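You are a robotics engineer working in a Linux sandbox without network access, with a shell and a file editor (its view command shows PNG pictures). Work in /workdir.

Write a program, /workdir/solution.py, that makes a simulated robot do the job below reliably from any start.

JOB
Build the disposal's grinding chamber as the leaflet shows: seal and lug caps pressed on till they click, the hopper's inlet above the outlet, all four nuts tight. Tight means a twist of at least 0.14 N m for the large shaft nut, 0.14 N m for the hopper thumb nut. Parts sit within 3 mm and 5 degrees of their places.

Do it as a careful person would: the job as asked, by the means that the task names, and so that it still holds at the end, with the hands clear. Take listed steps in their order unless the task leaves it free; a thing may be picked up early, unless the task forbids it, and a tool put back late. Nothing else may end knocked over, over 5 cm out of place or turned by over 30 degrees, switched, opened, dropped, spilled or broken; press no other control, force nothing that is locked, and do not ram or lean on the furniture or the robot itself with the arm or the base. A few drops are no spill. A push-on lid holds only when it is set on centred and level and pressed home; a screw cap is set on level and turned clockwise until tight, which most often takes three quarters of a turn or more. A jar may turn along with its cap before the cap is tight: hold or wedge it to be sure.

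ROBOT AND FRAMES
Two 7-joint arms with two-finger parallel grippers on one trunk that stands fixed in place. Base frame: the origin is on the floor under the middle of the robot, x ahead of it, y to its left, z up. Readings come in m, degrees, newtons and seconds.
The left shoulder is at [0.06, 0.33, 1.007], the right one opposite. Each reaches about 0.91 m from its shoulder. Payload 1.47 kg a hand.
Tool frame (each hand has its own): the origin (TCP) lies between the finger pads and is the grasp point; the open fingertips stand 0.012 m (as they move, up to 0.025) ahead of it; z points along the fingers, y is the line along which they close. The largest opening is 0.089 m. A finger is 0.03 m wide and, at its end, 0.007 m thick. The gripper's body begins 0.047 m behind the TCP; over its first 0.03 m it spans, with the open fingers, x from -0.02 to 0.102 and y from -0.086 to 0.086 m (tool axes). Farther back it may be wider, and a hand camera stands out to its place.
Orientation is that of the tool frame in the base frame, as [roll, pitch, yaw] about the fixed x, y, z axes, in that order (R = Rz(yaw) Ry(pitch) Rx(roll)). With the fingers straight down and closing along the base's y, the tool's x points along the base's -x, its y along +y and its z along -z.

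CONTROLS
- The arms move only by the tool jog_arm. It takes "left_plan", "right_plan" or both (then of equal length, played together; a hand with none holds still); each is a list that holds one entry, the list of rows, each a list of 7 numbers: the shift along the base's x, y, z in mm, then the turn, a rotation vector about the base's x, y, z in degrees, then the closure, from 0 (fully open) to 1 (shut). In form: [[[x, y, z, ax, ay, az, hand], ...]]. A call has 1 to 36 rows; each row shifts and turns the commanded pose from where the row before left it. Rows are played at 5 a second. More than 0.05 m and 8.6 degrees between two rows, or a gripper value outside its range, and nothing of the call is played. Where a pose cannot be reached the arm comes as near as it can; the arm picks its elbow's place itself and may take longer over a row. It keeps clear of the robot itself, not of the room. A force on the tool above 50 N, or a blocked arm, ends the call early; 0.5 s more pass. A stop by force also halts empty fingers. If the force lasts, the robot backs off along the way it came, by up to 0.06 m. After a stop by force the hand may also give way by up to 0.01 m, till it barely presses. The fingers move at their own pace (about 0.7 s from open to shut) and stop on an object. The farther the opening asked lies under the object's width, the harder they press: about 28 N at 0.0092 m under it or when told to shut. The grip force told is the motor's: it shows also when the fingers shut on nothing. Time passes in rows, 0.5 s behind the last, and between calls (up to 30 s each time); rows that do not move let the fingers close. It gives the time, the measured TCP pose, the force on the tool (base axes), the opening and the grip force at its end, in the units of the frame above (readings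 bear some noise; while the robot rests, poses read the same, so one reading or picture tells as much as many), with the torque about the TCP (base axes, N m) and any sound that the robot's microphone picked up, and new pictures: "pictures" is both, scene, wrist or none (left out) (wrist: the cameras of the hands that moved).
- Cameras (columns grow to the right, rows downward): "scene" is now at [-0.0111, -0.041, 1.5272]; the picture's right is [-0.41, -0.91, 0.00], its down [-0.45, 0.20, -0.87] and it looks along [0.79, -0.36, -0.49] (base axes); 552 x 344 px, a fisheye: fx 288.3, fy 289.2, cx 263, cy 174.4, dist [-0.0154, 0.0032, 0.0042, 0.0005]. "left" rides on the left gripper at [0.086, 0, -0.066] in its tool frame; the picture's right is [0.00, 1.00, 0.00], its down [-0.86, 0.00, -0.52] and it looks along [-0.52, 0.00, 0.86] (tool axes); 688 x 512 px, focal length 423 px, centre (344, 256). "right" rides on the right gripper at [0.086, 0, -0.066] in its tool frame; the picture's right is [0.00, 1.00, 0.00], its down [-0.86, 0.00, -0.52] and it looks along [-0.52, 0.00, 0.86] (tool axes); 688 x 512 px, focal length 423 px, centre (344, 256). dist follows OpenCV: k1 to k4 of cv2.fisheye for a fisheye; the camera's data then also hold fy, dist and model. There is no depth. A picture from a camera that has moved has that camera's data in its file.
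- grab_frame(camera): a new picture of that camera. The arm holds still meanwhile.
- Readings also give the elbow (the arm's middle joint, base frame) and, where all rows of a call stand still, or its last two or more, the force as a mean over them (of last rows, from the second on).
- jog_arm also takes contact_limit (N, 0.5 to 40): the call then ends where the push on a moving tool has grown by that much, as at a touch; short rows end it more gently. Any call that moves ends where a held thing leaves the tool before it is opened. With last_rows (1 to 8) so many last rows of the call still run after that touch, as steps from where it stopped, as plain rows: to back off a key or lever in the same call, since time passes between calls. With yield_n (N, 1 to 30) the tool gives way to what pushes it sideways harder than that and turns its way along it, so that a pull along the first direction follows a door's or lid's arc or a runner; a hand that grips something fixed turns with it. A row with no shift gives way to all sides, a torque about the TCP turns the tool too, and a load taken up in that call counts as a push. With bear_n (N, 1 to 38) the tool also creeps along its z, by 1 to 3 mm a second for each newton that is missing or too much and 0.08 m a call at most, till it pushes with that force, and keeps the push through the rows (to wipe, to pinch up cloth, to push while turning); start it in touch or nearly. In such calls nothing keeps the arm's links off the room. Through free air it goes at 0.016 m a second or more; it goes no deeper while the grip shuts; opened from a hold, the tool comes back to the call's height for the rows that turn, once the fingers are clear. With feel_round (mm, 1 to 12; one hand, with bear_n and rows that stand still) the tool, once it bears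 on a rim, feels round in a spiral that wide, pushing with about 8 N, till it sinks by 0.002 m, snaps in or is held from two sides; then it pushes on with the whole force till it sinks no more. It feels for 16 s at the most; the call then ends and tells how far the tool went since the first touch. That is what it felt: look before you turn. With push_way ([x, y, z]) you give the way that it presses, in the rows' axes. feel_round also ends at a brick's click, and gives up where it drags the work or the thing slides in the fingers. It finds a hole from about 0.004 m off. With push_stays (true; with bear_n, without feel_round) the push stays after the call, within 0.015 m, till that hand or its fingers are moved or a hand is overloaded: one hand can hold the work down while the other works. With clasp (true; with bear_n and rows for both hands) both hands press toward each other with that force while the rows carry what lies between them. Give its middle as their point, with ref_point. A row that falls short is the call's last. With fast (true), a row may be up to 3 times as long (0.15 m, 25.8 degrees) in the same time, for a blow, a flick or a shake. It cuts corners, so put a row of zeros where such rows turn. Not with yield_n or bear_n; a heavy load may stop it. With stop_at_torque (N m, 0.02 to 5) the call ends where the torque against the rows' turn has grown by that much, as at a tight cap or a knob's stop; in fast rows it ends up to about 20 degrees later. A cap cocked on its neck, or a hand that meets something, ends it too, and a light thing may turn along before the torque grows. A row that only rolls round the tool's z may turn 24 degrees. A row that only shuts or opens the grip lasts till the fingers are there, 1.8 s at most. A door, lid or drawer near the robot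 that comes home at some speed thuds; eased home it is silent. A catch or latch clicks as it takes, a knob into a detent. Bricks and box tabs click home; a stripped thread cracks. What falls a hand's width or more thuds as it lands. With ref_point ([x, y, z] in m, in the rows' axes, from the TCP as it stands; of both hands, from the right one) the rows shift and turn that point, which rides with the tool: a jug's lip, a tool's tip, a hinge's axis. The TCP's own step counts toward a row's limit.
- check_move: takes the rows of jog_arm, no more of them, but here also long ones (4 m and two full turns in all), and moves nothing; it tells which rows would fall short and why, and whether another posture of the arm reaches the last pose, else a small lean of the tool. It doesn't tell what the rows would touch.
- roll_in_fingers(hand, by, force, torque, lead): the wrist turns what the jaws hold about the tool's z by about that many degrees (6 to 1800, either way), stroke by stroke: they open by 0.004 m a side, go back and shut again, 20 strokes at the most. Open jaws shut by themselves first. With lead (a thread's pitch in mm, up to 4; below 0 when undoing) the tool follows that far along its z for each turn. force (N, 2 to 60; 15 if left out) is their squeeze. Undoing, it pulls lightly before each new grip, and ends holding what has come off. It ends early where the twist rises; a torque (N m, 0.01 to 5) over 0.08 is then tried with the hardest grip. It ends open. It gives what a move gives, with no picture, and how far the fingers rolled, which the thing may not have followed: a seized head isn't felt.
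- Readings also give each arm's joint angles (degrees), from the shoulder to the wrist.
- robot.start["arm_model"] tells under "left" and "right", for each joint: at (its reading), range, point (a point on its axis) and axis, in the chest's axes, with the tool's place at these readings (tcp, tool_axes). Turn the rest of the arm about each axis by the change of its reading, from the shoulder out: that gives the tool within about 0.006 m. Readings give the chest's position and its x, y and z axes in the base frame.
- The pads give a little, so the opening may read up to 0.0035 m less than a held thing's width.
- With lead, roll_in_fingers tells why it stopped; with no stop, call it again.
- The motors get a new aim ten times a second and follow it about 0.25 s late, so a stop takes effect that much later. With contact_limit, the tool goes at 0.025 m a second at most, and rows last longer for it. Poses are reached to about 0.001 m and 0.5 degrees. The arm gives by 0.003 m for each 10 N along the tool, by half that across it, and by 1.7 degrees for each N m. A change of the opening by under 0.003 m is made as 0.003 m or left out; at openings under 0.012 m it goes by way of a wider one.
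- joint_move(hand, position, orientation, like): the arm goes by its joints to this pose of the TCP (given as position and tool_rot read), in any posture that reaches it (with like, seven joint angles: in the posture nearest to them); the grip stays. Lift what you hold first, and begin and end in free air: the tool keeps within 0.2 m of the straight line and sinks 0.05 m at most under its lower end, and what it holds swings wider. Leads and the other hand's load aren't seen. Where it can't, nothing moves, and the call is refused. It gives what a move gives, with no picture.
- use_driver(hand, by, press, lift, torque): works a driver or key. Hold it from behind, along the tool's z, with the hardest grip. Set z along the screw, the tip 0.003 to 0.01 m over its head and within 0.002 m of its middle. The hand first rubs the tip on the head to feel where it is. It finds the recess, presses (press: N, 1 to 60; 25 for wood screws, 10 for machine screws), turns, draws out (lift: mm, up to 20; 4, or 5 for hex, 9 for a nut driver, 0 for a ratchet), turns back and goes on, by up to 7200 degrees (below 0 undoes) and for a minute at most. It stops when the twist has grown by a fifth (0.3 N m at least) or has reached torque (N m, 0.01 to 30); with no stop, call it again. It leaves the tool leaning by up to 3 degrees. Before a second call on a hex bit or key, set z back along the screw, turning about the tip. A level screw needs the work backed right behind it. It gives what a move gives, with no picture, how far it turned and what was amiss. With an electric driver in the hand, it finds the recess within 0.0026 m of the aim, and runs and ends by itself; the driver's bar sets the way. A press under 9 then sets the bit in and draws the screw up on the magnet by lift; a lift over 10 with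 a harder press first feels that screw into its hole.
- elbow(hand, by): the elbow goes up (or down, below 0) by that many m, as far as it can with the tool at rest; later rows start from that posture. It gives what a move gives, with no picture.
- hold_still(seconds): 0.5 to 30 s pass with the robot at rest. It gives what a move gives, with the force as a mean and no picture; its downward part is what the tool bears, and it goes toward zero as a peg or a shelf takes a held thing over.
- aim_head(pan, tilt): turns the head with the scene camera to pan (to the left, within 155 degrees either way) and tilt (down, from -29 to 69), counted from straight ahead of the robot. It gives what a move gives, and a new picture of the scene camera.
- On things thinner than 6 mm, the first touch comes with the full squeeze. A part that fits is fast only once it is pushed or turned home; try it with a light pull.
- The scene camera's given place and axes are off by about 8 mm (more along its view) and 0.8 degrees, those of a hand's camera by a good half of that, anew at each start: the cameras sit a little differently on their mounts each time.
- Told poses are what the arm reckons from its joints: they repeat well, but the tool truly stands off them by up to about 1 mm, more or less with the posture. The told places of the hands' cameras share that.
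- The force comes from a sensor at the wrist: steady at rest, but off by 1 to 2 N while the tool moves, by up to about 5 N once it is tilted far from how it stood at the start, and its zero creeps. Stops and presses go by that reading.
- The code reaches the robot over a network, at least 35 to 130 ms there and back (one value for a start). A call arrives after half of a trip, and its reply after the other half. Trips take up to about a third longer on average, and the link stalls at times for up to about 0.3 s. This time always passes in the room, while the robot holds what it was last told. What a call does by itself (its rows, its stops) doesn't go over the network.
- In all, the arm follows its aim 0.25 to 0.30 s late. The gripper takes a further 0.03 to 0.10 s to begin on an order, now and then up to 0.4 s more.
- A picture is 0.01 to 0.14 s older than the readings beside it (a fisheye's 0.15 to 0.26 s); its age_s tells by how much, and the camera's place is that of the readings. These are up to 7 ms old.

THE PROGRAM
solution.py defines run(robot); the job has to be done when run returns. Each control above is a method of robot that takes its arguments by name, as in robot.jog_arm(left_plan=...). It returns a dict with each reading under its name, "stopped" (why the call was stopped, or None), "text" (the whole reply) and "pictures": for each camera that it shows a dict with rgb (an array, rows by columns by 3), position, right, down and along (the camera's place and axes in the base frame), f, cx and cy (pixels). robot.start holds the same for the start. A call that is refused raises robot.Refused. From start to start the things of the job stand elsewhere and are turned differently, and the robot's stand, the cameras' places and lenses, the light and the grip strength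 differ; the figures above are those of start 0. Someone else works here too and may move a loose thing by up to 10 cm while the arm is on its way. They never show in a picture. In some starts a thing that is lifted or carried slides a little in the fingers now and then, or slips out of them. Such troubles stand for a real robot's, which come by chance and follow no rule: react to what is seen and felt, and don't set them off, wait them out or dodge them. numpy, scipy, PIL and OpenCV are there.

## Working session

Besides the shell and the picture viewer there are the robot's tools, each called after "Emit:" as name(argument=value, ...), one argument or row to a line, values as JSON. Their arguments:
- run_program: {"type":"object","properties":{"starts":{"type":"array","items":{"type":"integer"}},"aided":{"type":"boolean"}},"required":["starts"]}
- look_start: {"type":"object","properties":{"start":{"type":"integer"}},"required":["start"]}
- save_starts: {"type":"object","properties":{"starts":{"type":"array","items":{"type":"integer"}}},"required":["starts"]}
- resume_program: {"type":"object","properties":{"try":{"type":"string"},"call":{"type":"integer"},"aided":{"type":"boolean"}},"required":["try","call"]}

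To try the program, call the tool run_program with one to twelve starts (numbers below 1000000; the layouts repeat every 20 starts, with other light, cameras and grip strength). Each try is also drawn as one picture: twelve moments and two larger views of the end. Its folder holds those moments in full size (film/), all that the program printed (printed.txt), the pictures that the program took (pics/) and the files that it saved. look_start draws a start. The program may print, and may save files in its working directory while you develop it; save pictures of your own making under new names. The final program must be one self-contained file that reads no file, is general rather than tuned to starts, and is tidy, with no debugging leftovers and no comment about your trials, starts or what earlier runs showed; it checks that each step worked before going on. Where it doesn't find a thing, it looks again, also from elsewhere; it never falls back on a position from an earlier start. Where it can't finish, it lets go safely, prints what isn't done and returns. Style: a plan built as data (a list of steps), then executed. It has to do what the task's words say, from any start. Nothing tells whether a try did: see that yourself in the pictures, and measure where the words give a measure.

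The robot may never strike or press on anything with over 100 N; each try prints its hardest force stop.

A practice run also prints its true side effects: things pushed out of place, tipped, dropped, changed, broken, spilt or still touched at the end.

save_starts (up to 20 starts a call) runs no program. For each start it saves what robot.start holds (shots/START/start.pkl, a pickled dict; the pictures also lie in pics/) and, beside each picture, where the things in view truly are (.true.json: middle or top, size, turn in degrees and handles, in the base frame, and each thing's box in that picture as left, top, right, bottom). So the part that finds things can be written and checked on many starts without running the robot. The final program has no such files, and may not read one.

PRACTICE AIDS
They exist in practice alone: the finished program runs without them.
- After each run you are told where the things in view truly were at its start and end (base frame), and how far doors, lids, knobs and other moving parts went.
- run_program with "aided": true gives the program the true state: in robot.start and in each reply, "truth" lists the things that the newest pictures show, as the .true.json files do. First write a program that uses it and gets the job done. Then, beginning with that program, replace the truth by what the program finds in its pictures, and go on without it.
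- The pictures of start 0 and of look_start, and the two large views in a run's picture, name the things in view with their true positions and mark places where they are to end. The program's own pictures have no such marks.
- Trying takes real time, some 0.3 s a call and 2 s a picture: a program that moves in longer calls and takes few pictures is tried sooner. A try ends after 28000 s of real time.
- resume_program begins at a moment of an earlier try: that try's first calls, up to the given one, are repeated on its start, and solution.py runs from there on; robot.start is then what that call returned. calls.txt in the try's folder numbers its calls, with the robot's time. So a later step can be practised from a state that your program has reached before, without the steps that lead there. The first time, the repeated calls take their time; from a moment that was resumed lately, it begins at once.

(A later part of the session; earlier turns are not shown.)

```bash
cd /workdir; cat > dev/o.sh <<'EOF'
# compact output of a run
grep -v "spot\|^Not done\|  grip" /workdir/runs/$1/out.txt | sed 's/  slid .*//; s/\[ */[/g; s/  */ /g; s/ \]/]/g; s/stopped in row [0-9]* ([a-z]* hand)://; s/; the commanded.*//' | awk '/^ firm/{n++; if(n%3) next} {printf "%s%s", (/^ /?";":"\n"), $0}' | cut -c1-${2:-700}; echo
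EOF
sh dev/o.sh 020_start3; sh dev/o.sh 020_start6 | tail -n +5;  sh dev/o.sh 020_start14 | tail -n +3; tail -7 runs/020_start1/out.txt | cut -c1-150 | head -5
```

```text
CAL right [-1.71 6.11 -1.17] [0.12 -0.5 0.2] [677.35 -69.04 861.14] -94.82 0.82
CAL left [0.13 0.68 -1.86] [-0.04 -0.37 1.04] [641.95 256.89 753.01] 0.0 0.89
DRAW [-68. -15. 0.] 7.999999734082962; track motor [0.11 0.01 -0.03] -0.03 0.74; pulled [12.6 1.9 0.1] 12.3; motor [-64.8 -16. 0.8] -95.8
PICK shaft seal right cost 0.5 lean 0 az 0 133.8; firm [-0.36 -0.14 -0.] [0.1 -0. -0.] 0.52; track motor [0.23 0.14 -0.9] -0.04 0.78; down [0.2 0.04 8.71] [-0.3 0.1 0.1]; press 14 False 10.1 [-6. -2.4 18.7]; press 22 True 9.3 [-1. -0.7 2.8]; track motor [-0.19 0.13 0.09] -0.01 0.76; CONFIRM [0.05 -0.03 0.5] 0.0 0.9
PICK shaft spacer right cost 0.2 lean 0 az 15 189.1; firm [-0.05 -0.55 -0.] [-0. -0. -0.] 0.64; track motor [0.1 -0.29 0.1] 0.0 0.8; down [0.23 -0.23 0.2] [0. -0.2 0.3]; track motor [0.03 0.16 -0.17] -0.03 0.79; CONFIRM [0.03 0.02 -0.06] 0.0 0.78
PICK flywheel right cost 13.4 lean 10 az -59 225.7; firm [0.28 0.49 0.] [-0. -0.1 0.] 0.78; track motor [0.17 0.19 0.36] 0.04 0.83; down [0.49 0.09 0.35] [-0.8 -0.4 1.]; track motor [-0.3 -0.12 -0.25] 0.01 0.81; CONFIRM [0.47 -0.27 0.6] 0.0 0.86
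PICK shaft nut right cost 1.3 lean 0 az 0 264.2; firm [-0.23 0.76 0.] [-0. -0.1 -0.] 0.86; track motor [0.33 -0.11 -0.19] -0.05 0.76; down [-0.05 -0.36 8.56] [-0.4 -0.1 -0.1]
[0 0.11 M-0.01 F0 a114][228 0.11 M-0.04 F0 a114][456 0.11 M-0.03 F3 a114][684 0.11 M-0.05 F0 a114][912 0.11 M-0.02 F0 a114][1140 0.11 M-0.05 F1 a114][1368 0.11 M-0.05 F1 a114][1596 0.11 M-0.05 F0 a114][1824 STOP 0.11 M-0.20 F1 a112][1938 STOP 0.17 M-0.20 F1 a5][1973 STOP 0.23 M-0.25 F1 a11][2008 STOP 0.17 M-0.26 F1 a11] stroke 114; track motor [-0.23 0.01 0.12] 0.03 0.78; CONFIRM [0.1 0.17 1.28] -0.0 0.78
PICK swivel lug right cost 2.5 lean 0 az 91 391.0; firm [0.37 0.33 -0.] [-0. -0. 0.3] 0.72; track flywheel [-0.3 0.01 0.6] -0.06 0.8; down [0.72 0.22 -0.66] [-0.3 0.1 2.8]; track flywheel [-0.01 0.01 0.1] -0.18 0.84; CONFIRM [0.4 -0.22 -0.56] 0.2 0.89
PICK swivel lug right cost 2.7 lean 0 az 89 426.8; firm [-0.05 0.14 -0.] [-0. -0.1 0.1] 0.76; track flywheel [0.53 -0.14 0.16] -0.01 0.83; down [0.23 0.07 -0.6] [-0.6 0.1 2.9]; track flywheel [-0.07 0.06 0.08] 0.25 0.84; CONFIRM [0.1 -0.21 -1.13] 0.2 0.85
PICK lug cap right cost 1.2 lean 0 az 0 460.4; firm [-0.92 0.1 0.] [-0. 0. 0.] 0.71; track flywheel [-0.06 -0.03 -0.06] 0.08 0.83; down [0.1 -0.11 -0.51] [0.7 0.1 4.]; press 14 True -0.2 [0.2 0.2 1.2]; track flywheel [-0.54 0.03 0.] -0.7 0.83; CONFIRM [0.12 0.53 0.76] -0.0 0.88
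PICK lug cap right cost 1.2 lean 0 az 0 498.0; firm [0.14 0.72 -0.] [0. 0. 0.] 0.91; track flywheel [0.49 -0.18 -0.03] -0.0 0.86; down [-0.29 -0.26 -0.39] [-0.4 0.1 1.4]; press 14 True 0.5 [-0.4 0.2 2.6]; track flywheel [0.24 1.07 -0.04] 1.38 0.86; CONFIRM [0.05 0.37 0.37] 0.0 0.74; track motor [-0.2 0.06 0.35] 0.0 0.83; track flywheel [-0.44 -0.25 -0.03] -0.21 0.82; askew [0.6 0.1 0.8]
PICK grind ring right cost 4.0 lean 0 az 30 540.1; firm [-0.17 -0.12 -0.] [0.3 0. -0.] 0.77; track motor [0.12 -0.25 -0.23] -0.01 0.78; down [-0.18 0.87 0.67] [0. 0.1 -1.8]; track motor [-0.03 0.08 0.13] 0.0 0.8; CONFIRM [0.03 0.47 -0.53] -0.0 0.66
PICK body gasket left cost 6.8 lean 0 az -15 111.0; firm [-0.18 0.14 -0.] [-0.1 -0.2 0.] 0.6; track grind ring [-1.27 0.73 -0.29] -0.0 0.39
fitting a body gasket: the motor is not where it was
Stopped while fitting a body gasket: the motor is not where it was.

PICK flywheel right cost 1.3 lean 0 az -103 148.2; firm [1.02 -0.3 -0.] [-0.1 -0.1 0.] 0.91; track motor [0.09 -0.05 0.05] 0.0 0.85; down [0.52 0.45 0.72] [0.2 0.2 -2.2]; track motor [0.08 0.38 0.19] 0.02 0.83; CONFIRM [0.51 0.1 0.64] -0.1 0.86
PICK shaft nut right cost 1.2 lean 0 az -60 185.2; firm [1.56 -0.89 -0.] [0. -0.2 0.] 0.74; track motor [-0.1 -0.05 -0.23] -0.0 0.78; down [0.56 0.53 10.03] [0.5 0.6 0.6]
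[0 0.11 M-0.02 F1 a113][228 0.11 M-0.03 F1 a114][456 0.11 M-0.04 F1 a114][684 0.11 M-0.04 F1 a114][912 0.11 M-0.01 F0 a114][1140 0.11 M-0.04 F0 a114][1368 0.11 M-0.04 F3 a114][1596 0.11 M-0.03 F2 a114][1824 STOP 0.11 M-0.15 F1 a99][1938 STOP 0.17 M-0.03 F1 a0][1973 STOP 0.23 M-0.11 F1 a2][2008 STOP 0.17 M-0.20 F1 a1] stroke 114; track motor [-0.19 -0.1 0.2] -0.0 0.82; CONFIRM [0.3 0.3 1.31] 0.0 0.92
PICK swivel lug right cost 2.8 lean 0 az -135 303.6; firm [0.35 0.15 -0.] [-0.1 0. -0.1] 0.85; track flywheel [0.01 -0.17 0.42] -0.01 0.96; down [-0.06 0.56 7.2] [0.1 0.7 0.3]; again [-0.04 -0.48 -0.8] [-1.4 1.2 4.2]; track flywheel [0.24 -0.07 0.02] 0.01 0.93; CONFIRM [-0.14 0.16 -0.88] 0.0 0.91
PICK swivel lug right cost 2.6 lean 0 az -135 340.7; firm [0.15 0.49 -0.] [0. 0.1 -0.1] 0.8; track flywheel [-0.25 -0.23 0.05] -0.02 0.95; down [0.22 -0.13 -0.07] [0.4 -0.2 0.8]; track flywheel [-0.17 -0.15 0.11] 0.06 0.9; CONFIRM [-0.08 0.14 -0.8] 0.8 0.86
PICK lug cap right cost 0.9 lean 0 az -45 374.4; firm [-0.25 -0.12 -0.] [0.1 0. 0.] 0.86; track flywheel [0.25 0.33 -0.22] -0.02 0.93; down [0.35 0.26 2.42] [-0.3 0.3 -0.2]; press 14 True 1.2 [-0.8 1.2 2.7]; track flywheel [0.12 -0.01 0.12] -1.4 0.95; CONFIRM [-0.08 0.05 -0.28] -0.0 0.85
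PICK lug cap right cost 0.8 lean 0 az -60 411.0
PICK lug cap right cost 2.4 lean 0 az -135 428.2; firm [0.33 -0.08 0.] [-0. 0. -0.] 0.87; track flywheel [-0.39 -0.45 -0.23] 0.03 0.94; down [0.02 0.2 3.16] [-0.5 0.7 -0.4]; press 14 True 0.1 [-0.6 1.1 1.2]; track flywheel [-0.47 0.35 0.22] 2.0 0.93; CONFIRM [0.01 -0.2 0.28] 0.0 0.85; track motor [0.33 -0.09 0.08] -0.05 0.9; track flywheel [0.01 0.56 0.17] 0.01 0.94; askew [0.6 0.4 0.9]
PICK grind ring right cost 3.3 lean 0 az -30 469.9; firm [0.27 -0.05 -0.] [0.3 0.1 -0.] 0.94; track motor [0.07 -0.16 -0.41] 0.07 0.84; down [-0.13 0.67 0.31] [-0.1 0. -1.4]; track motor [-0.14 0. 0.01] 0.05 0.84; CONFIRM [-0.33 0.49 0.19] -0.0 0.84
PICK body gasket right cost 6.8 lean 0 az 30 510.8; firm [-0.05 0.34 0.] [0. -0.1 -0.] 0.71; track grind ring [0.15 0. 0.29] -0.0 0.85; down [0.26 0.18 34.03] [-0.2 0.5 0.2]; again [0.46 0.18 34.03] [0.2 0.1 0.6]; track grind ring [0.39 0.35 0.1] -0.0 0.86; CONFIRM [0.27 1.26 -0.84] -0.0 0.88
PICK hopper right cost 21.8 lean 10 az -36 547.6; firm [-0.24 -0.39 0.] [-0.1 0. 0.1] 0.86; track motor [-0.55 -0.4 -0.] -0.24 0.12
fitting a hopper: the motor is not where it was
Stopped while fitting a hopper: the motor is not where it was.

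CAL left [-3.06 -1.73 -4.44] [0.2 0.25 -0.05] [614.04 277.55 751.09] 0.0 0.94
DRAW [-133. -23. 0.] 7.868205918811412; track motor [-0.09 -0.16 -0.01] 0.03 0.85; pulled [11.3 -0.4 -0.2] 12.5; motor [-130.5 -23.3 0.7] -175.0
PICK shaft seal right cost 0.5 lean 0 az 0 138.0; firm [-0.08 0.31 -0.] [0.1 0. -0.] 0.6; track motor [-0.29 -0.33 -0.9] 0.06 0.83; down [-0. 0.27 2.07] [0. -0.1 0.8]; press 14 False 11.3 [-0.1 -0.2 1.]; press 22 True 10.1 [0.3 1.1 1.6]; track motor [-0.06 -0.07 0.11] 0.0 0.79; CONFIRM [0.1 0.02 0.69] 0.0 0.93
PICK shaft spacer right cost 0.0 lean 0 az 15 192.4; firm [0.27 0.06 -0.] [0. 0. 0.] 0.62; track motor [-0. -0.11 -0.1] -0.07 0.84; down [0.2 -0.17 27.26] [0.2 -0.3 -0.5]; again [0.24 0.16 0.76] [-1. -0.9 4.6]; track motor [-0.08 0.06 -0.12] 0.07 0.81; CONFIRM [0.2 0. 0.56] 0.0 0.82
PICK flywheel right cost 1.3 lean 0 az -59 233.2; firm [0.47 0.89 -0.] [0.1 -0.1 -5.1] 0.85; track motor [0.04 0.29 0.38] -0.0 0.85; down [-0.02 0.11 1.33] [0. -0.1 -2.]; again [-0.02 0.11 1.33] [-0.1 -0.3 -1.7]; track motor [0.32 -0.14 -0.07] -0.03 0.82; CONFIRM [0.33 0.14 0.74] 0.1 0.86
PICK shaft nut right cost 1.2 lean 0 az 15 272.5; firm [0.35 -0.14 -0.] [0.1 -0.1 0.] 0.86; track motor [0.02 -0.17 -0.09] -0.03 0.84; down [-0.19 0.44 9.04] [0. -0.2 0.4]
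[0 0.11 M-0.03 F3 a114][228 0.11 M0.00 F3 a114][456 0.11 M-0.01 F2 a114][684 0.11 M-0.02 F1 a114][912 0.11 M-0.02 F2 a114][1140 0.11 M-0.02 F0 a114][1368 0.11 M-0.03 F0 a114][1596 0.11 M-0.02 F0 a114][1824 0.11 M-0.04 F1 a114][2052 STOP 0.11 M-0.14 F0 a20][2166 STOP 0.17 M-0.12 F1 a2][2201 STOP 0.23 M-0.06 F0 a2][2236 STOP 0.17 M-0.07 F1 a1] stroke 114; track motor [-0.16 -0.05 -0.09] -0.01 0.85; CONFIRM [-0.01 0.34 1.59] 0.0 0.9
PICK swivel lug right cost 8.4 lean 0 az -89 398.2; firm [2.44 0.25 -0.] [-0.1 0. 1.3] 0.54; track flywheel [0.52 -0.27 0.97] -0.01 0.91; down [-0.47 0.89 0.3] [0. -0.7 0.9]; track flywheel [-0.72 0.48 -0.21] 0.82 0.93; CONFIRM [-0.01 0.24 -0.24] 0.5 0.82
PICK swivel lug right cost 2.1 lean 0 az 91 438.9; firm [-0.32 -0.24 -0.] [0.1 -0. 0.5] 0.82; track flywheel [-0.05 0.27 0.11] 0.02 0.88; down [0.19 0.31 -0.75] [-0.7 -0.8 2.7]; track flywheel [0.11 -0.18 0.12] -1.35 0.9; CONFIRM [-0.09 0.13 -0.7] -0.4 0.72
PICK lug cap right cost 0.7 lean 0 az 15 475.8; firm [0.21 0.11 0.] [0.1 0.1 0.] 0.84; track flywheel [0.11 0.09 -0.27] 0.06 0.9; down [-0.56 0.41 -0.36] [-1.4 -1.2 3.3]; press 14 True -0.7 [-0.8 -0.7 1.]; track flywheel [-0.78 -0.29 0.12] 1.59 0.89; CONFIRM [0.32 -0.08 0.45] -0.0 0.84
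PICK lug cap right cost 0.7 lean 0 az 0 511.4; firm [0.3 -0.15 -0.] [0.1 -0. 0.] 0.88; track flywheel [0.18 0.14 0.13] -0.03 0.91; down [0.64 0.72 3.75] [-0.1 -0.6 1.]; again [-0.56 -0.28 -0.85] [-0.3 -0.2 1.3]; press 14 True -0.3 [-2.3 -1.3 3.]; track flywheel [0.59 -0.11 -0.01] -1.75 0.91; CONFIRM [0.04 -0.01 0.03] 0.0 0.76; track motor [0.28 0.01 0.27] 0.05 0.89; track flywheel [0.13 -0.14 -0.23] -0.11 0.91; askew [-0.7 7.7 -1.5]; track motor [0.03 0.09 0.29] -0.02 0.87; track flywheel [-0.24 0.21 -0.09] 1.55 0.9; askew [0.9 2. -0.3]
PICK grind ring right cost 3.4 lean 0 az 15 574.0; firm [1.03 0.74 -0.] [-0.1 0. 0.] 0.23; track motor [-0.16 0.04 -0.65] 0.02 0.84; down [0.62 0.77 4.98] [0.4 -0.5 -1.1]; again [0.42 0.47 4.98] [0. -0.3 -1.]

  spot [ 0.39  0.07 -0.02] 0.0 0.98
  spot [-0.08 -0.03  0.39] -0.0 0.91
  grip 35.7 0.1 [ 0.   0.4 -0.2] [ 0.9 -0.1 -0.4]
  firm [-0.4   1.21 -0.  ] [-0.  -0.1  0. ] 0.56  slid [-10.04   0.22  -8.44] [-0.1  5.2 -0. ] 0.85
fitting a shaft seal: stopped in row 4 (right hand): the held thing left the tool; the commanded pose is now the measured one
```

```bash
cd /workdir; wc -l src/*.py dev/*.py; cat src/a_geometry.py src/b_catalogue.py
```

```text
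   203 src/a_geometry.py
   129 src/b_catalogue.py
   149 src/c_vision.py
   159 src/d_arm.py
   211 src/e_bench.py
   167 src/f_work.py
   356 src/g_build.py
    39 dev/ba.py
    36 dev/base.py
     4 dev/build.py
    19 dev/calls.py
     8 dev/ed.py
    97 dev/eng.py
    67 dev/exp.py
     4 dev/geo2.py
     8 dev/head.py
    34 dev/kin.py
    20 dev/lay.py
    58 dev/lib.py
    20 dev/m1.py
     9 dev/m2.py
    31 dev/m3.py
    27 dev/m4.py
     7 dev/m5.py
    70 dev/mock.py
    19 dev/mont.py
    23 dev/ortho.py
    15 dev/t1.py
    15 dev/t2.py
    10 dev/t3.py
    11 dev/t4.py
    21 dev/t5.py
    22 dev/t6.py
    11 dev/t_kin.py
    27 dev/x_log.py
    10 dev/x_survey.py
  2116 total
"""Builds the grinding chamber of a waste disposal as its leaflet shows.

Every part is known by its shape and found by fitting that shape's edges to the hand cameras' pictures.
Lengths are in mm, angles in degrees, and poses are 4x4 matrices in the base frame.
"""
import re
from copy import copy
from dataclasses import dataclass
from functools import lru_cache

import cv2
import numpy as np
from scipy.spatial.transform import Rotation

inv, norm = np.linalg.inv, np.linalg.norm
UP = np.array([0.0, 0.0, 1.0])


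class Trouble(Exception):
    """Something did not go as intended."""


# ---------------------------------------------------------------- geometry

def spin(vector):
    return Rotation.from_rotvec(vector, degrees=True).as_matrix()


def unspin(matrix):
    return Rotation.from_matrix(matrix).as_rotvec(degrees=True)


def frame(place=(0, 0, 0), axes=np.eye(3)):
    pose = np.eye(4)
    pose[:3, :3], pose[:3, 3] = axes, place
    return pose


def level(place=(0, 0, 0), yaw=0.0):
    return frame(place, spin(yaw * UP))


def shifted(pose, by):
    return frame(pose[:3, 3] + by, pose[:3, :3])


def apply(pose, points):
    return points @ pose[:3, :3].T + pose[:3, 3]


def heading(angle):
    angle = np.radians(angle)
    return np.stack([np.cos(angle), np.sin(angle), 0 * angle], -1)


def bearing(vector):
    return float(np.degrees(np.arctan2(vector[1], vector[0])))


def yaw_of(pose):
    return bearing(pose[:3, 0])


def tilt_of(pose):
    return float(np.degrees(np.arccos(np.clip(pose[2, 2], -1, 1))))


def wrap(angle, period=360):
    return (angle + period / 2) % period - period / 2


def apart(a, b):
    """Level distance between two poses."""
    return float(norm(a[:2, 3] - b[:2, 3]))


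def attitude(azimuth, lean=0.0):
    """Axes of a tool that points down, its camera toward the azimuth and its fingers leaning that way."""
    return spin(azimuth * UP) @ spin([0, -lean, 0]) @ np.diag([1.0, -1.0, -1.0])


def between(a, b, share):
    return frame(a[:3, 3] + share * (b[:3, 3] - a[:3, 3]), spin(share * unspin(b[:3, :3] @ a[:3, :3].T)) @ a[:3, :3])


class Round:
    """A tube. `show` lists its edges that can be seen: top, bottom, sides, the hole's top and its low end."""

    def __init__(self, radius, low, high, hole=0.0, at=np.eye(4), show="tbsh", rough=False):
        self.radius, self.low, self.high, self.hole = radius, low, high, hole
        self.at, self.back, self.show, self.rough = at, inv(at), show, rough

    def edges(self, eye):
        for mark, radius, z in (("t", self.radius, self.high), ("b", self.radius, self.low),
                                ("h", self.hole, self.high), ("l", self.hole, self.low)):
            if mark in self.show and radius:
                angles = np.linspace(0, 360, int(12 + 1.8 * radius), endpoint=False)
                yield radius * heading(angles) + z * UP, heading(angles + 90)
        if "s" in self.show:
            half = np.degrees(np.arccos(min(1.0, self.radius / norm(eye[:2]))))
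            heights = np.linspace(self.low, self.high, 7 + int((self.high - self.low) / 4))[1:-1, None] * UP
            for side in (-half, half):
                yield self.radius * heading(bearing(eye) + side) + heights, np.tile(UP, (len(heights), 1))

    def hides(self, points, eye, skin=0.2):
        rays = eye - points
        ends = np.clip((np.array([[self.low + skin], [self.high - skin]]) - points[:, 2]) / (rays[:, 2] + 1e-9), 0, 1)
        first, last = ends.min(0), ends.max(0)
        start, way = points[:, :2], rays[:, :2]
        nearest = np.clip(-(start * way).sum(1) / ((way * way).sum(1) + 1e-9), first, last)
        off = [norm(start + way * t[:, None], axis=1) for t in (nearest, first, last)]
        return (last > first) & (off[0] < self.radius - skin) & (np.maximum(off[1], off[2]) > self.hole + skin)

    def gap(self, points):
        off = norm(points[:, :2], axis=1)
        across = np.maximum(off - self.radius, self.hole - off) if self.hole else off - self.radius
        return np.maximum(across, np.maximum(self.low - points[:, 2], points[:, 2] - self.high))

    def skin(self):
        ring = self.radius * heading(np.linspace(0, 360, int(8 + self.radius / 2), endpoint=False))
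        return np.concatenate([ring + z * UP for z in np.linspace(self.low, self.high, 3)])


class Slab:
    """A prism over a convex, counterclockwise outline. `show` lists its top and bottom edges that can be seen.

    If it is `joined` to another solid, the side that closes the outline shows no edge.
    """

    def __init__(self, outline, low, high, at=np.eye(4), show="tb", rough=False, joined=False):
        self.joined, self.corners = joined, np.c_[np.array(outline, float), np.zeros(len(outline))]
        self.low, self.high, self.at, self.back, self.show, self.rough = low, high, at, inv(at), show, rough
        self.sides = np.roll(self.corners, -1, 0) - self.corners
        outward = np.cross(self.sides, UP) / norm(self.sides, axis=1)[:, None]
        self.normals = np.r_[outward, [UP, -UP]]
        self.offsets = np.r_[(outward * self.corners).sum(1), high, -low]

    def rim(self, spacing):
        counts = np.ceil(norm(self.sides, axis=1) / spacing).astype(int)
        counts[-1] *= not self.joined
        shares = np.concatenate([(np.arange(n) + 0.5) / n for n in counts if n])[:, None]
        sides = np.repeat(self.sides, counts, 0)
        return np.repeat(self.corners, counts, 0) + shares * sides, sides / norm(sides, axis=1)[:, None]

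    def edges(self, eye):
        points, ways = self.rim(np.sqrt(norm(self.sides, axis=1).max()) / 2)
        for mark, z in (("t", self.high), ("b", self.low)):
            if mark in self.show:
                yield points + z * UP, ways

    def hides(self, points, eye, skin=0.2):
        slopes = (eye - points) @ self.normals.T + 1e-9
        crossings = (self.offsets - skin - points @ self.normals.T) / slopes
        return np.where(slopes < 0, crossings, 0).max(1) < np.where(slopes > 0, crossings, 1).min(1).clip(None, 1)

    def gap(self, points):
        return (points @ self.normals.T - self.offsets).max(1)

    def skin(self):
        rim = np.r_[self.corners, self.rim(3 + norm(self.sides, axis=1).max() / 15)[0]]
        return np.concatenate([rim + z * UP for z in np.linspace(self.low, self.high, int(2 + (self.high - self.low) / 15))])


def box(xs, ys, zs, **more):
    (x0, x1), (y0, y1) = sorted(xs), sorted(ys)
    return Slab([(x0, y0), (x1, y0), (x1, y1), (x0, y1)], *sorted(zs), **more)


def mirrored(half):
    """The outline that has these corners, given outward along x, on either side of the x axis."""
    return [(x, -y) for x, y in half] + half[::-1]


class Shape:
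    """A rigid set of solids."""

    def __init__(self, *solids):
        self.solids = solids
        self.skin = np.concatenate([apply(s.at, s.skin()) for s in solids])
        self.radius, self.size = norm(self.skin[:, :2], axis=1).max(), norm(self.skin, axis=1).max()
        self.low, self.high = self.skin[:, 2].min(), self.skin[:, 2].max()

    def placed(self, pose):
        """Its solids, moved to a pose."""
        for solid in map(copy, self.solids):
            solid.at = pose @ solid.at
            solid.back = inv(solid.at)
            yield solid

    def edges(self, eye, rough):
        """Points and directions of the edges that face the eye; the rough ones only serve to find the shape."""
        found = [(apply(s.at, points), ways @ s.at[:3, :3].T) for s in self.solids if rough or not s.rough
                 for points, ways in s.edges(apply(s.back, eye))]
        points, ways = (np.concatenate(column) for column in zip(*found))
        open_ = ~self.hides(points, eye)
        return points[open_], ways[open_]

    def hides(self, points, eye):
        return np.any([s.hides(apply(s.back, points), apply(s.back, eye)) for s in self.solids], 0)

    def gap(self, points):
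        return np.min([s.gap(apply(s.back, points)) for s in self.solids], 0)


# ---------------------------------------------------------------- the things of the job

@dataclass(eq=False)
class Grip:
    """How a kind of part is held."""
    width: float                # opening of the fingers on it
    tips: float                 # height of the fingertips over its underside
    offset: float = 0.0         # from its axis to the wall that is pinched; 0 to hold it across
    slack: float = 10.0         # how much wider the fingers open around it
    squeeze: float = 15.0       # how far under its width they are told to shut
    lean: float = 25.0          # the most that the tool may lean
    step: float = 15.0          # the azimuths at which it can be held are multiples of this


@dataclass(eq=False)
class Kind:
    name: str
    shape: Shape
    period: float = 0.0         # the turn after which it looks the same; 0 if it is round
    hue: float | None = None    # None if it is grey or black
    face: tuple = (0, 0, 0)     # inner radius, outer radius and height of a face that shows its colour
    likes: tuple = (0,)         # turns after which it looks nearly the same
    grip: Grip | None = None


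@dataclass(eq=False)
class Thing:
    kind: Kind
    pose: np.ndarray
    score: float = 0.0

    def __post_init__(self):
        self.shape = self.kind.shape

    @property
    def place(self):
        return self.pose[:3, 3]

    def gap(self, points):
        return self.shape.gap(apply(inv(self.pose), points))


STUDS = [level(92 * heading(angle), angle) for angle in (90, 210, 330)]
PINS = [level((x, 0, 0)) for x in (-31, 31)]
FLANGE = 121.0                  # the motor's origin is the top of its flange, this far above the table
TRAY_FLOOR = 4.0
STICKS = 12.0
FINGER = 15.0                   # half of a finger's width


def ears(low, high, root):
    return [Slab(mirrored([root, (95.8, 10.5), (102.8, 4.8)]), low, high, level(yaw=yaw_of(stud)), joined=True)
            for stud in STUDS]


def pipe(radius, height, start, end):
    return Round(radius, start, end, at=frame(height * UP, spin([90, 0, 0])), show="ts", rough=True)


def mark(radius, height, at=np.eye(4)):
    """A circle that is drawn on a face."""
    return Round(radius, height - 0.01, height, radius, at, show="t")


TRAY = [box((-125, 125), (-165, 165), (0, TRAY_FLOOR), show=""),
        *[box((121 * s, 124 * s), (-155, 155), (0, 11), show="t") for s in (-1, 1)],
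        *[box((-115, 115), (160.5 * s, 163.5 * s), (0, 11), show="t") for s in (-1, 1)]]
RACK = np.array([-35.5, -90.0, STICKS])     # the middle of the two sticks on the hopper's tray


MOTOR = Kind("motor", Shape(
    Round(69.05, -5.8, 0, show="tb"), Round(49.17, 0, 3.55, 44.06, show="tbhl"),
    Round(8.7, 0, 8.8), Round(6.2, 8.8, 19, show="s"), Round(6.2, 19, 39, show=""),
    Round(4, 39, 49.2, show="s"), Round(3, 49.2, 50.1, show="t"),
    *ears(-5.8, 0, (66.7, 17.5)),
    *[solid for stud in STUDS for solid in (
        Round(8.9, 0, 8, at=stud), Round(2.85, 8, 25.3, at=stud, show="s"), Round(2.1, 25.3, 26.1, at=stud, show="t"))],
    Round(64.4, -32.2, -5.8, show="b", rough=True), Round(63.3, -103.5, -32.2, show="bs", rough=True), pipe(14.3, -18, 60, 87.5),
    box((-100, 100), (-100, 100), (-FLANGE, -103.5), show="t", rough=True)), period=360, likes=(0, 120, 240))
PARTS_TRAY = Kind("parts tray", Shape(*TRAY), period=180)
HOPPER_TRAY = Kind("hopper tray", Shape(*TRAY, *[
    box((-65, 65), (y - 2.8, y + 2.8), (TRAY_FLOOR - STICKS, 0), at=level(RACK), show="t") for y in (-35, 35)]), period=180, likes=(0, 180))

SEAL = Kind("shaft seal", Shape(Round(17.9, 0, 8.8, 9.6, show="tbshl"), mark(15.6, 8.8), mark(12.9, 8.8)), hue=135, face=(10, 17.5, 9),
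            grip=Grip(36, 1.5, squeeze=3.5, lean=0))
SPACER = Kind("shaft spacer", Shape(Round(13, 0, 10, 6.8, show="tbshl")), hue=218, face=(8, 12, 10),
              grip=Grip(25.5, 1.5, lean=15))
FLYWHEEL = Kind("flywheel", Shape(
    Round(47, 0, 4), Round(14, 4, 20, 6.75, show="tbs"),
    *[solid for pin in PINS for solid in (Round(3.45, 4, 13, at=pin), Round(2.5, 13, 19, at=pin, show="ts"))],
    *[mark(2.6, 4, level(39 * heading(side + angle))) for side in (90, 270) for angle in range(-40, 41, 20)]),
    period=180, face=(16, 44, 4), grip=Grip(26.4, 5.5))
SHAFT_NUT = Kind("shaft nut", Shape(Round(12.3, 0, 12.1, 4.25, show="th"), Round(12.8, 3, 11.2, 5, show="bs")),
                 hue=42, face=(6, 12, 12), grip=Grip(26, 3, lean=0))
LUG = Kind("swivel lug", Shape(Round(8.5, 0, 9, 4, show="tbsl"), mark(4.5, 9), Slab(mirrored([(6.2, 5.8), (15.3, 4.15)]), 0, 9, joined=True)),
           period=360, face=(5, 7.5, 9), grip=Grip(16.8, 1.5, lean=15, step=180))
CAP = Kind("lug cap", Shape(Round(7.45, 0, 9.15), Round(6.5, 9.15, 10, show="t")), hue=22, face=(1, 6, 10), grip=Grip(14.8, 1.5, lean=0))
RING = Kind("grind ring", Shape(Round(54, 0, 36, 50.35, show="tbshl")), face=(51.5, 53, 36),
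            grip=Grip(5.5, 24.5, offset=51.2, slack=11, lean=15))
GASKET = Kind("body gasket", Shape(Round(64, 2, 8.1, 54.6, show="tbshl"), Round(63, 0, 2, 55.5, show="")), hue=6, face=(57, 62, 8),
              grip=Grip(10.7, 3.5, offset=58.5, lean=0))
HOPPER = Kind("hopper", Shape(
    Round(68, 0, 5, 55, show="tbs"), Round(58.5, 5, 60, 55, show="tbs"),
    *[Round(58.5 - 4 * k, 60 + 5.75 * (k - 1), 60 + 5.75 * k, 37.8, show="") for k in (1, 2, 3, 4)],
    Round(42.5, 83, 105, 37.8), *ears(0, 5, (65.6, 17.7)),
    *[mark(4.35, 5, stud) for stud in STUDS], pipe(10.2, 46.8, 58, 85.3)),
    period=360, face=(39, 41.5, 105), likes=(0, 120, 240), grip=Grip(85, 89, slack=4))
THUMB_NUT = Kind("thumb nut", Shape(Round(10.4, 0, 12, 3.35, show="th"), Round(10.9, 3, 11.2, 5, show="bs"), mark(6.5, 12)),
                 face=(4.5, 9.5, 12), grip=Grip(22, 3, lean=0))


def fingertips(opening):
    """How far the fingertips stand ahead of the TCP."""
    return float(np.sqrt(52 ** 2 - (opening - 20) ** 2 / 4) - 27)


@lru_cache(None)
def hand_kind(opening, whole=False):
    tip, half = fingertips(opening), opening / 2
    fingers = [solid for s in (-1, 1) for solid in (
        box((-FINGER, FINGER), (s * half, s * (half + 7)), (tip - 17, tip)),
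        box((-FINGER, FINGER), (s * half, s * (half + 13)), (tip - 45, tip - 17)),
        box((-FINGER, FINGER), (s * half, s * (half + 26)), (tip - 58, tip - 45)),
        box((-FINGER, FINGER), (s * half, s * max(64, half + 42)), (-75, tip - 58)))]
    body = [box((-20, 26), (-52, 52), (-110, -47)), Round(42, -300, -110),
            box((-57, -20), (-22, 22), (-122, -78)), box((72, 104), (-17, 17), (-100, -60))]
    return Kind("hand", Shape(*fingers, *(body if whole else [])))
```

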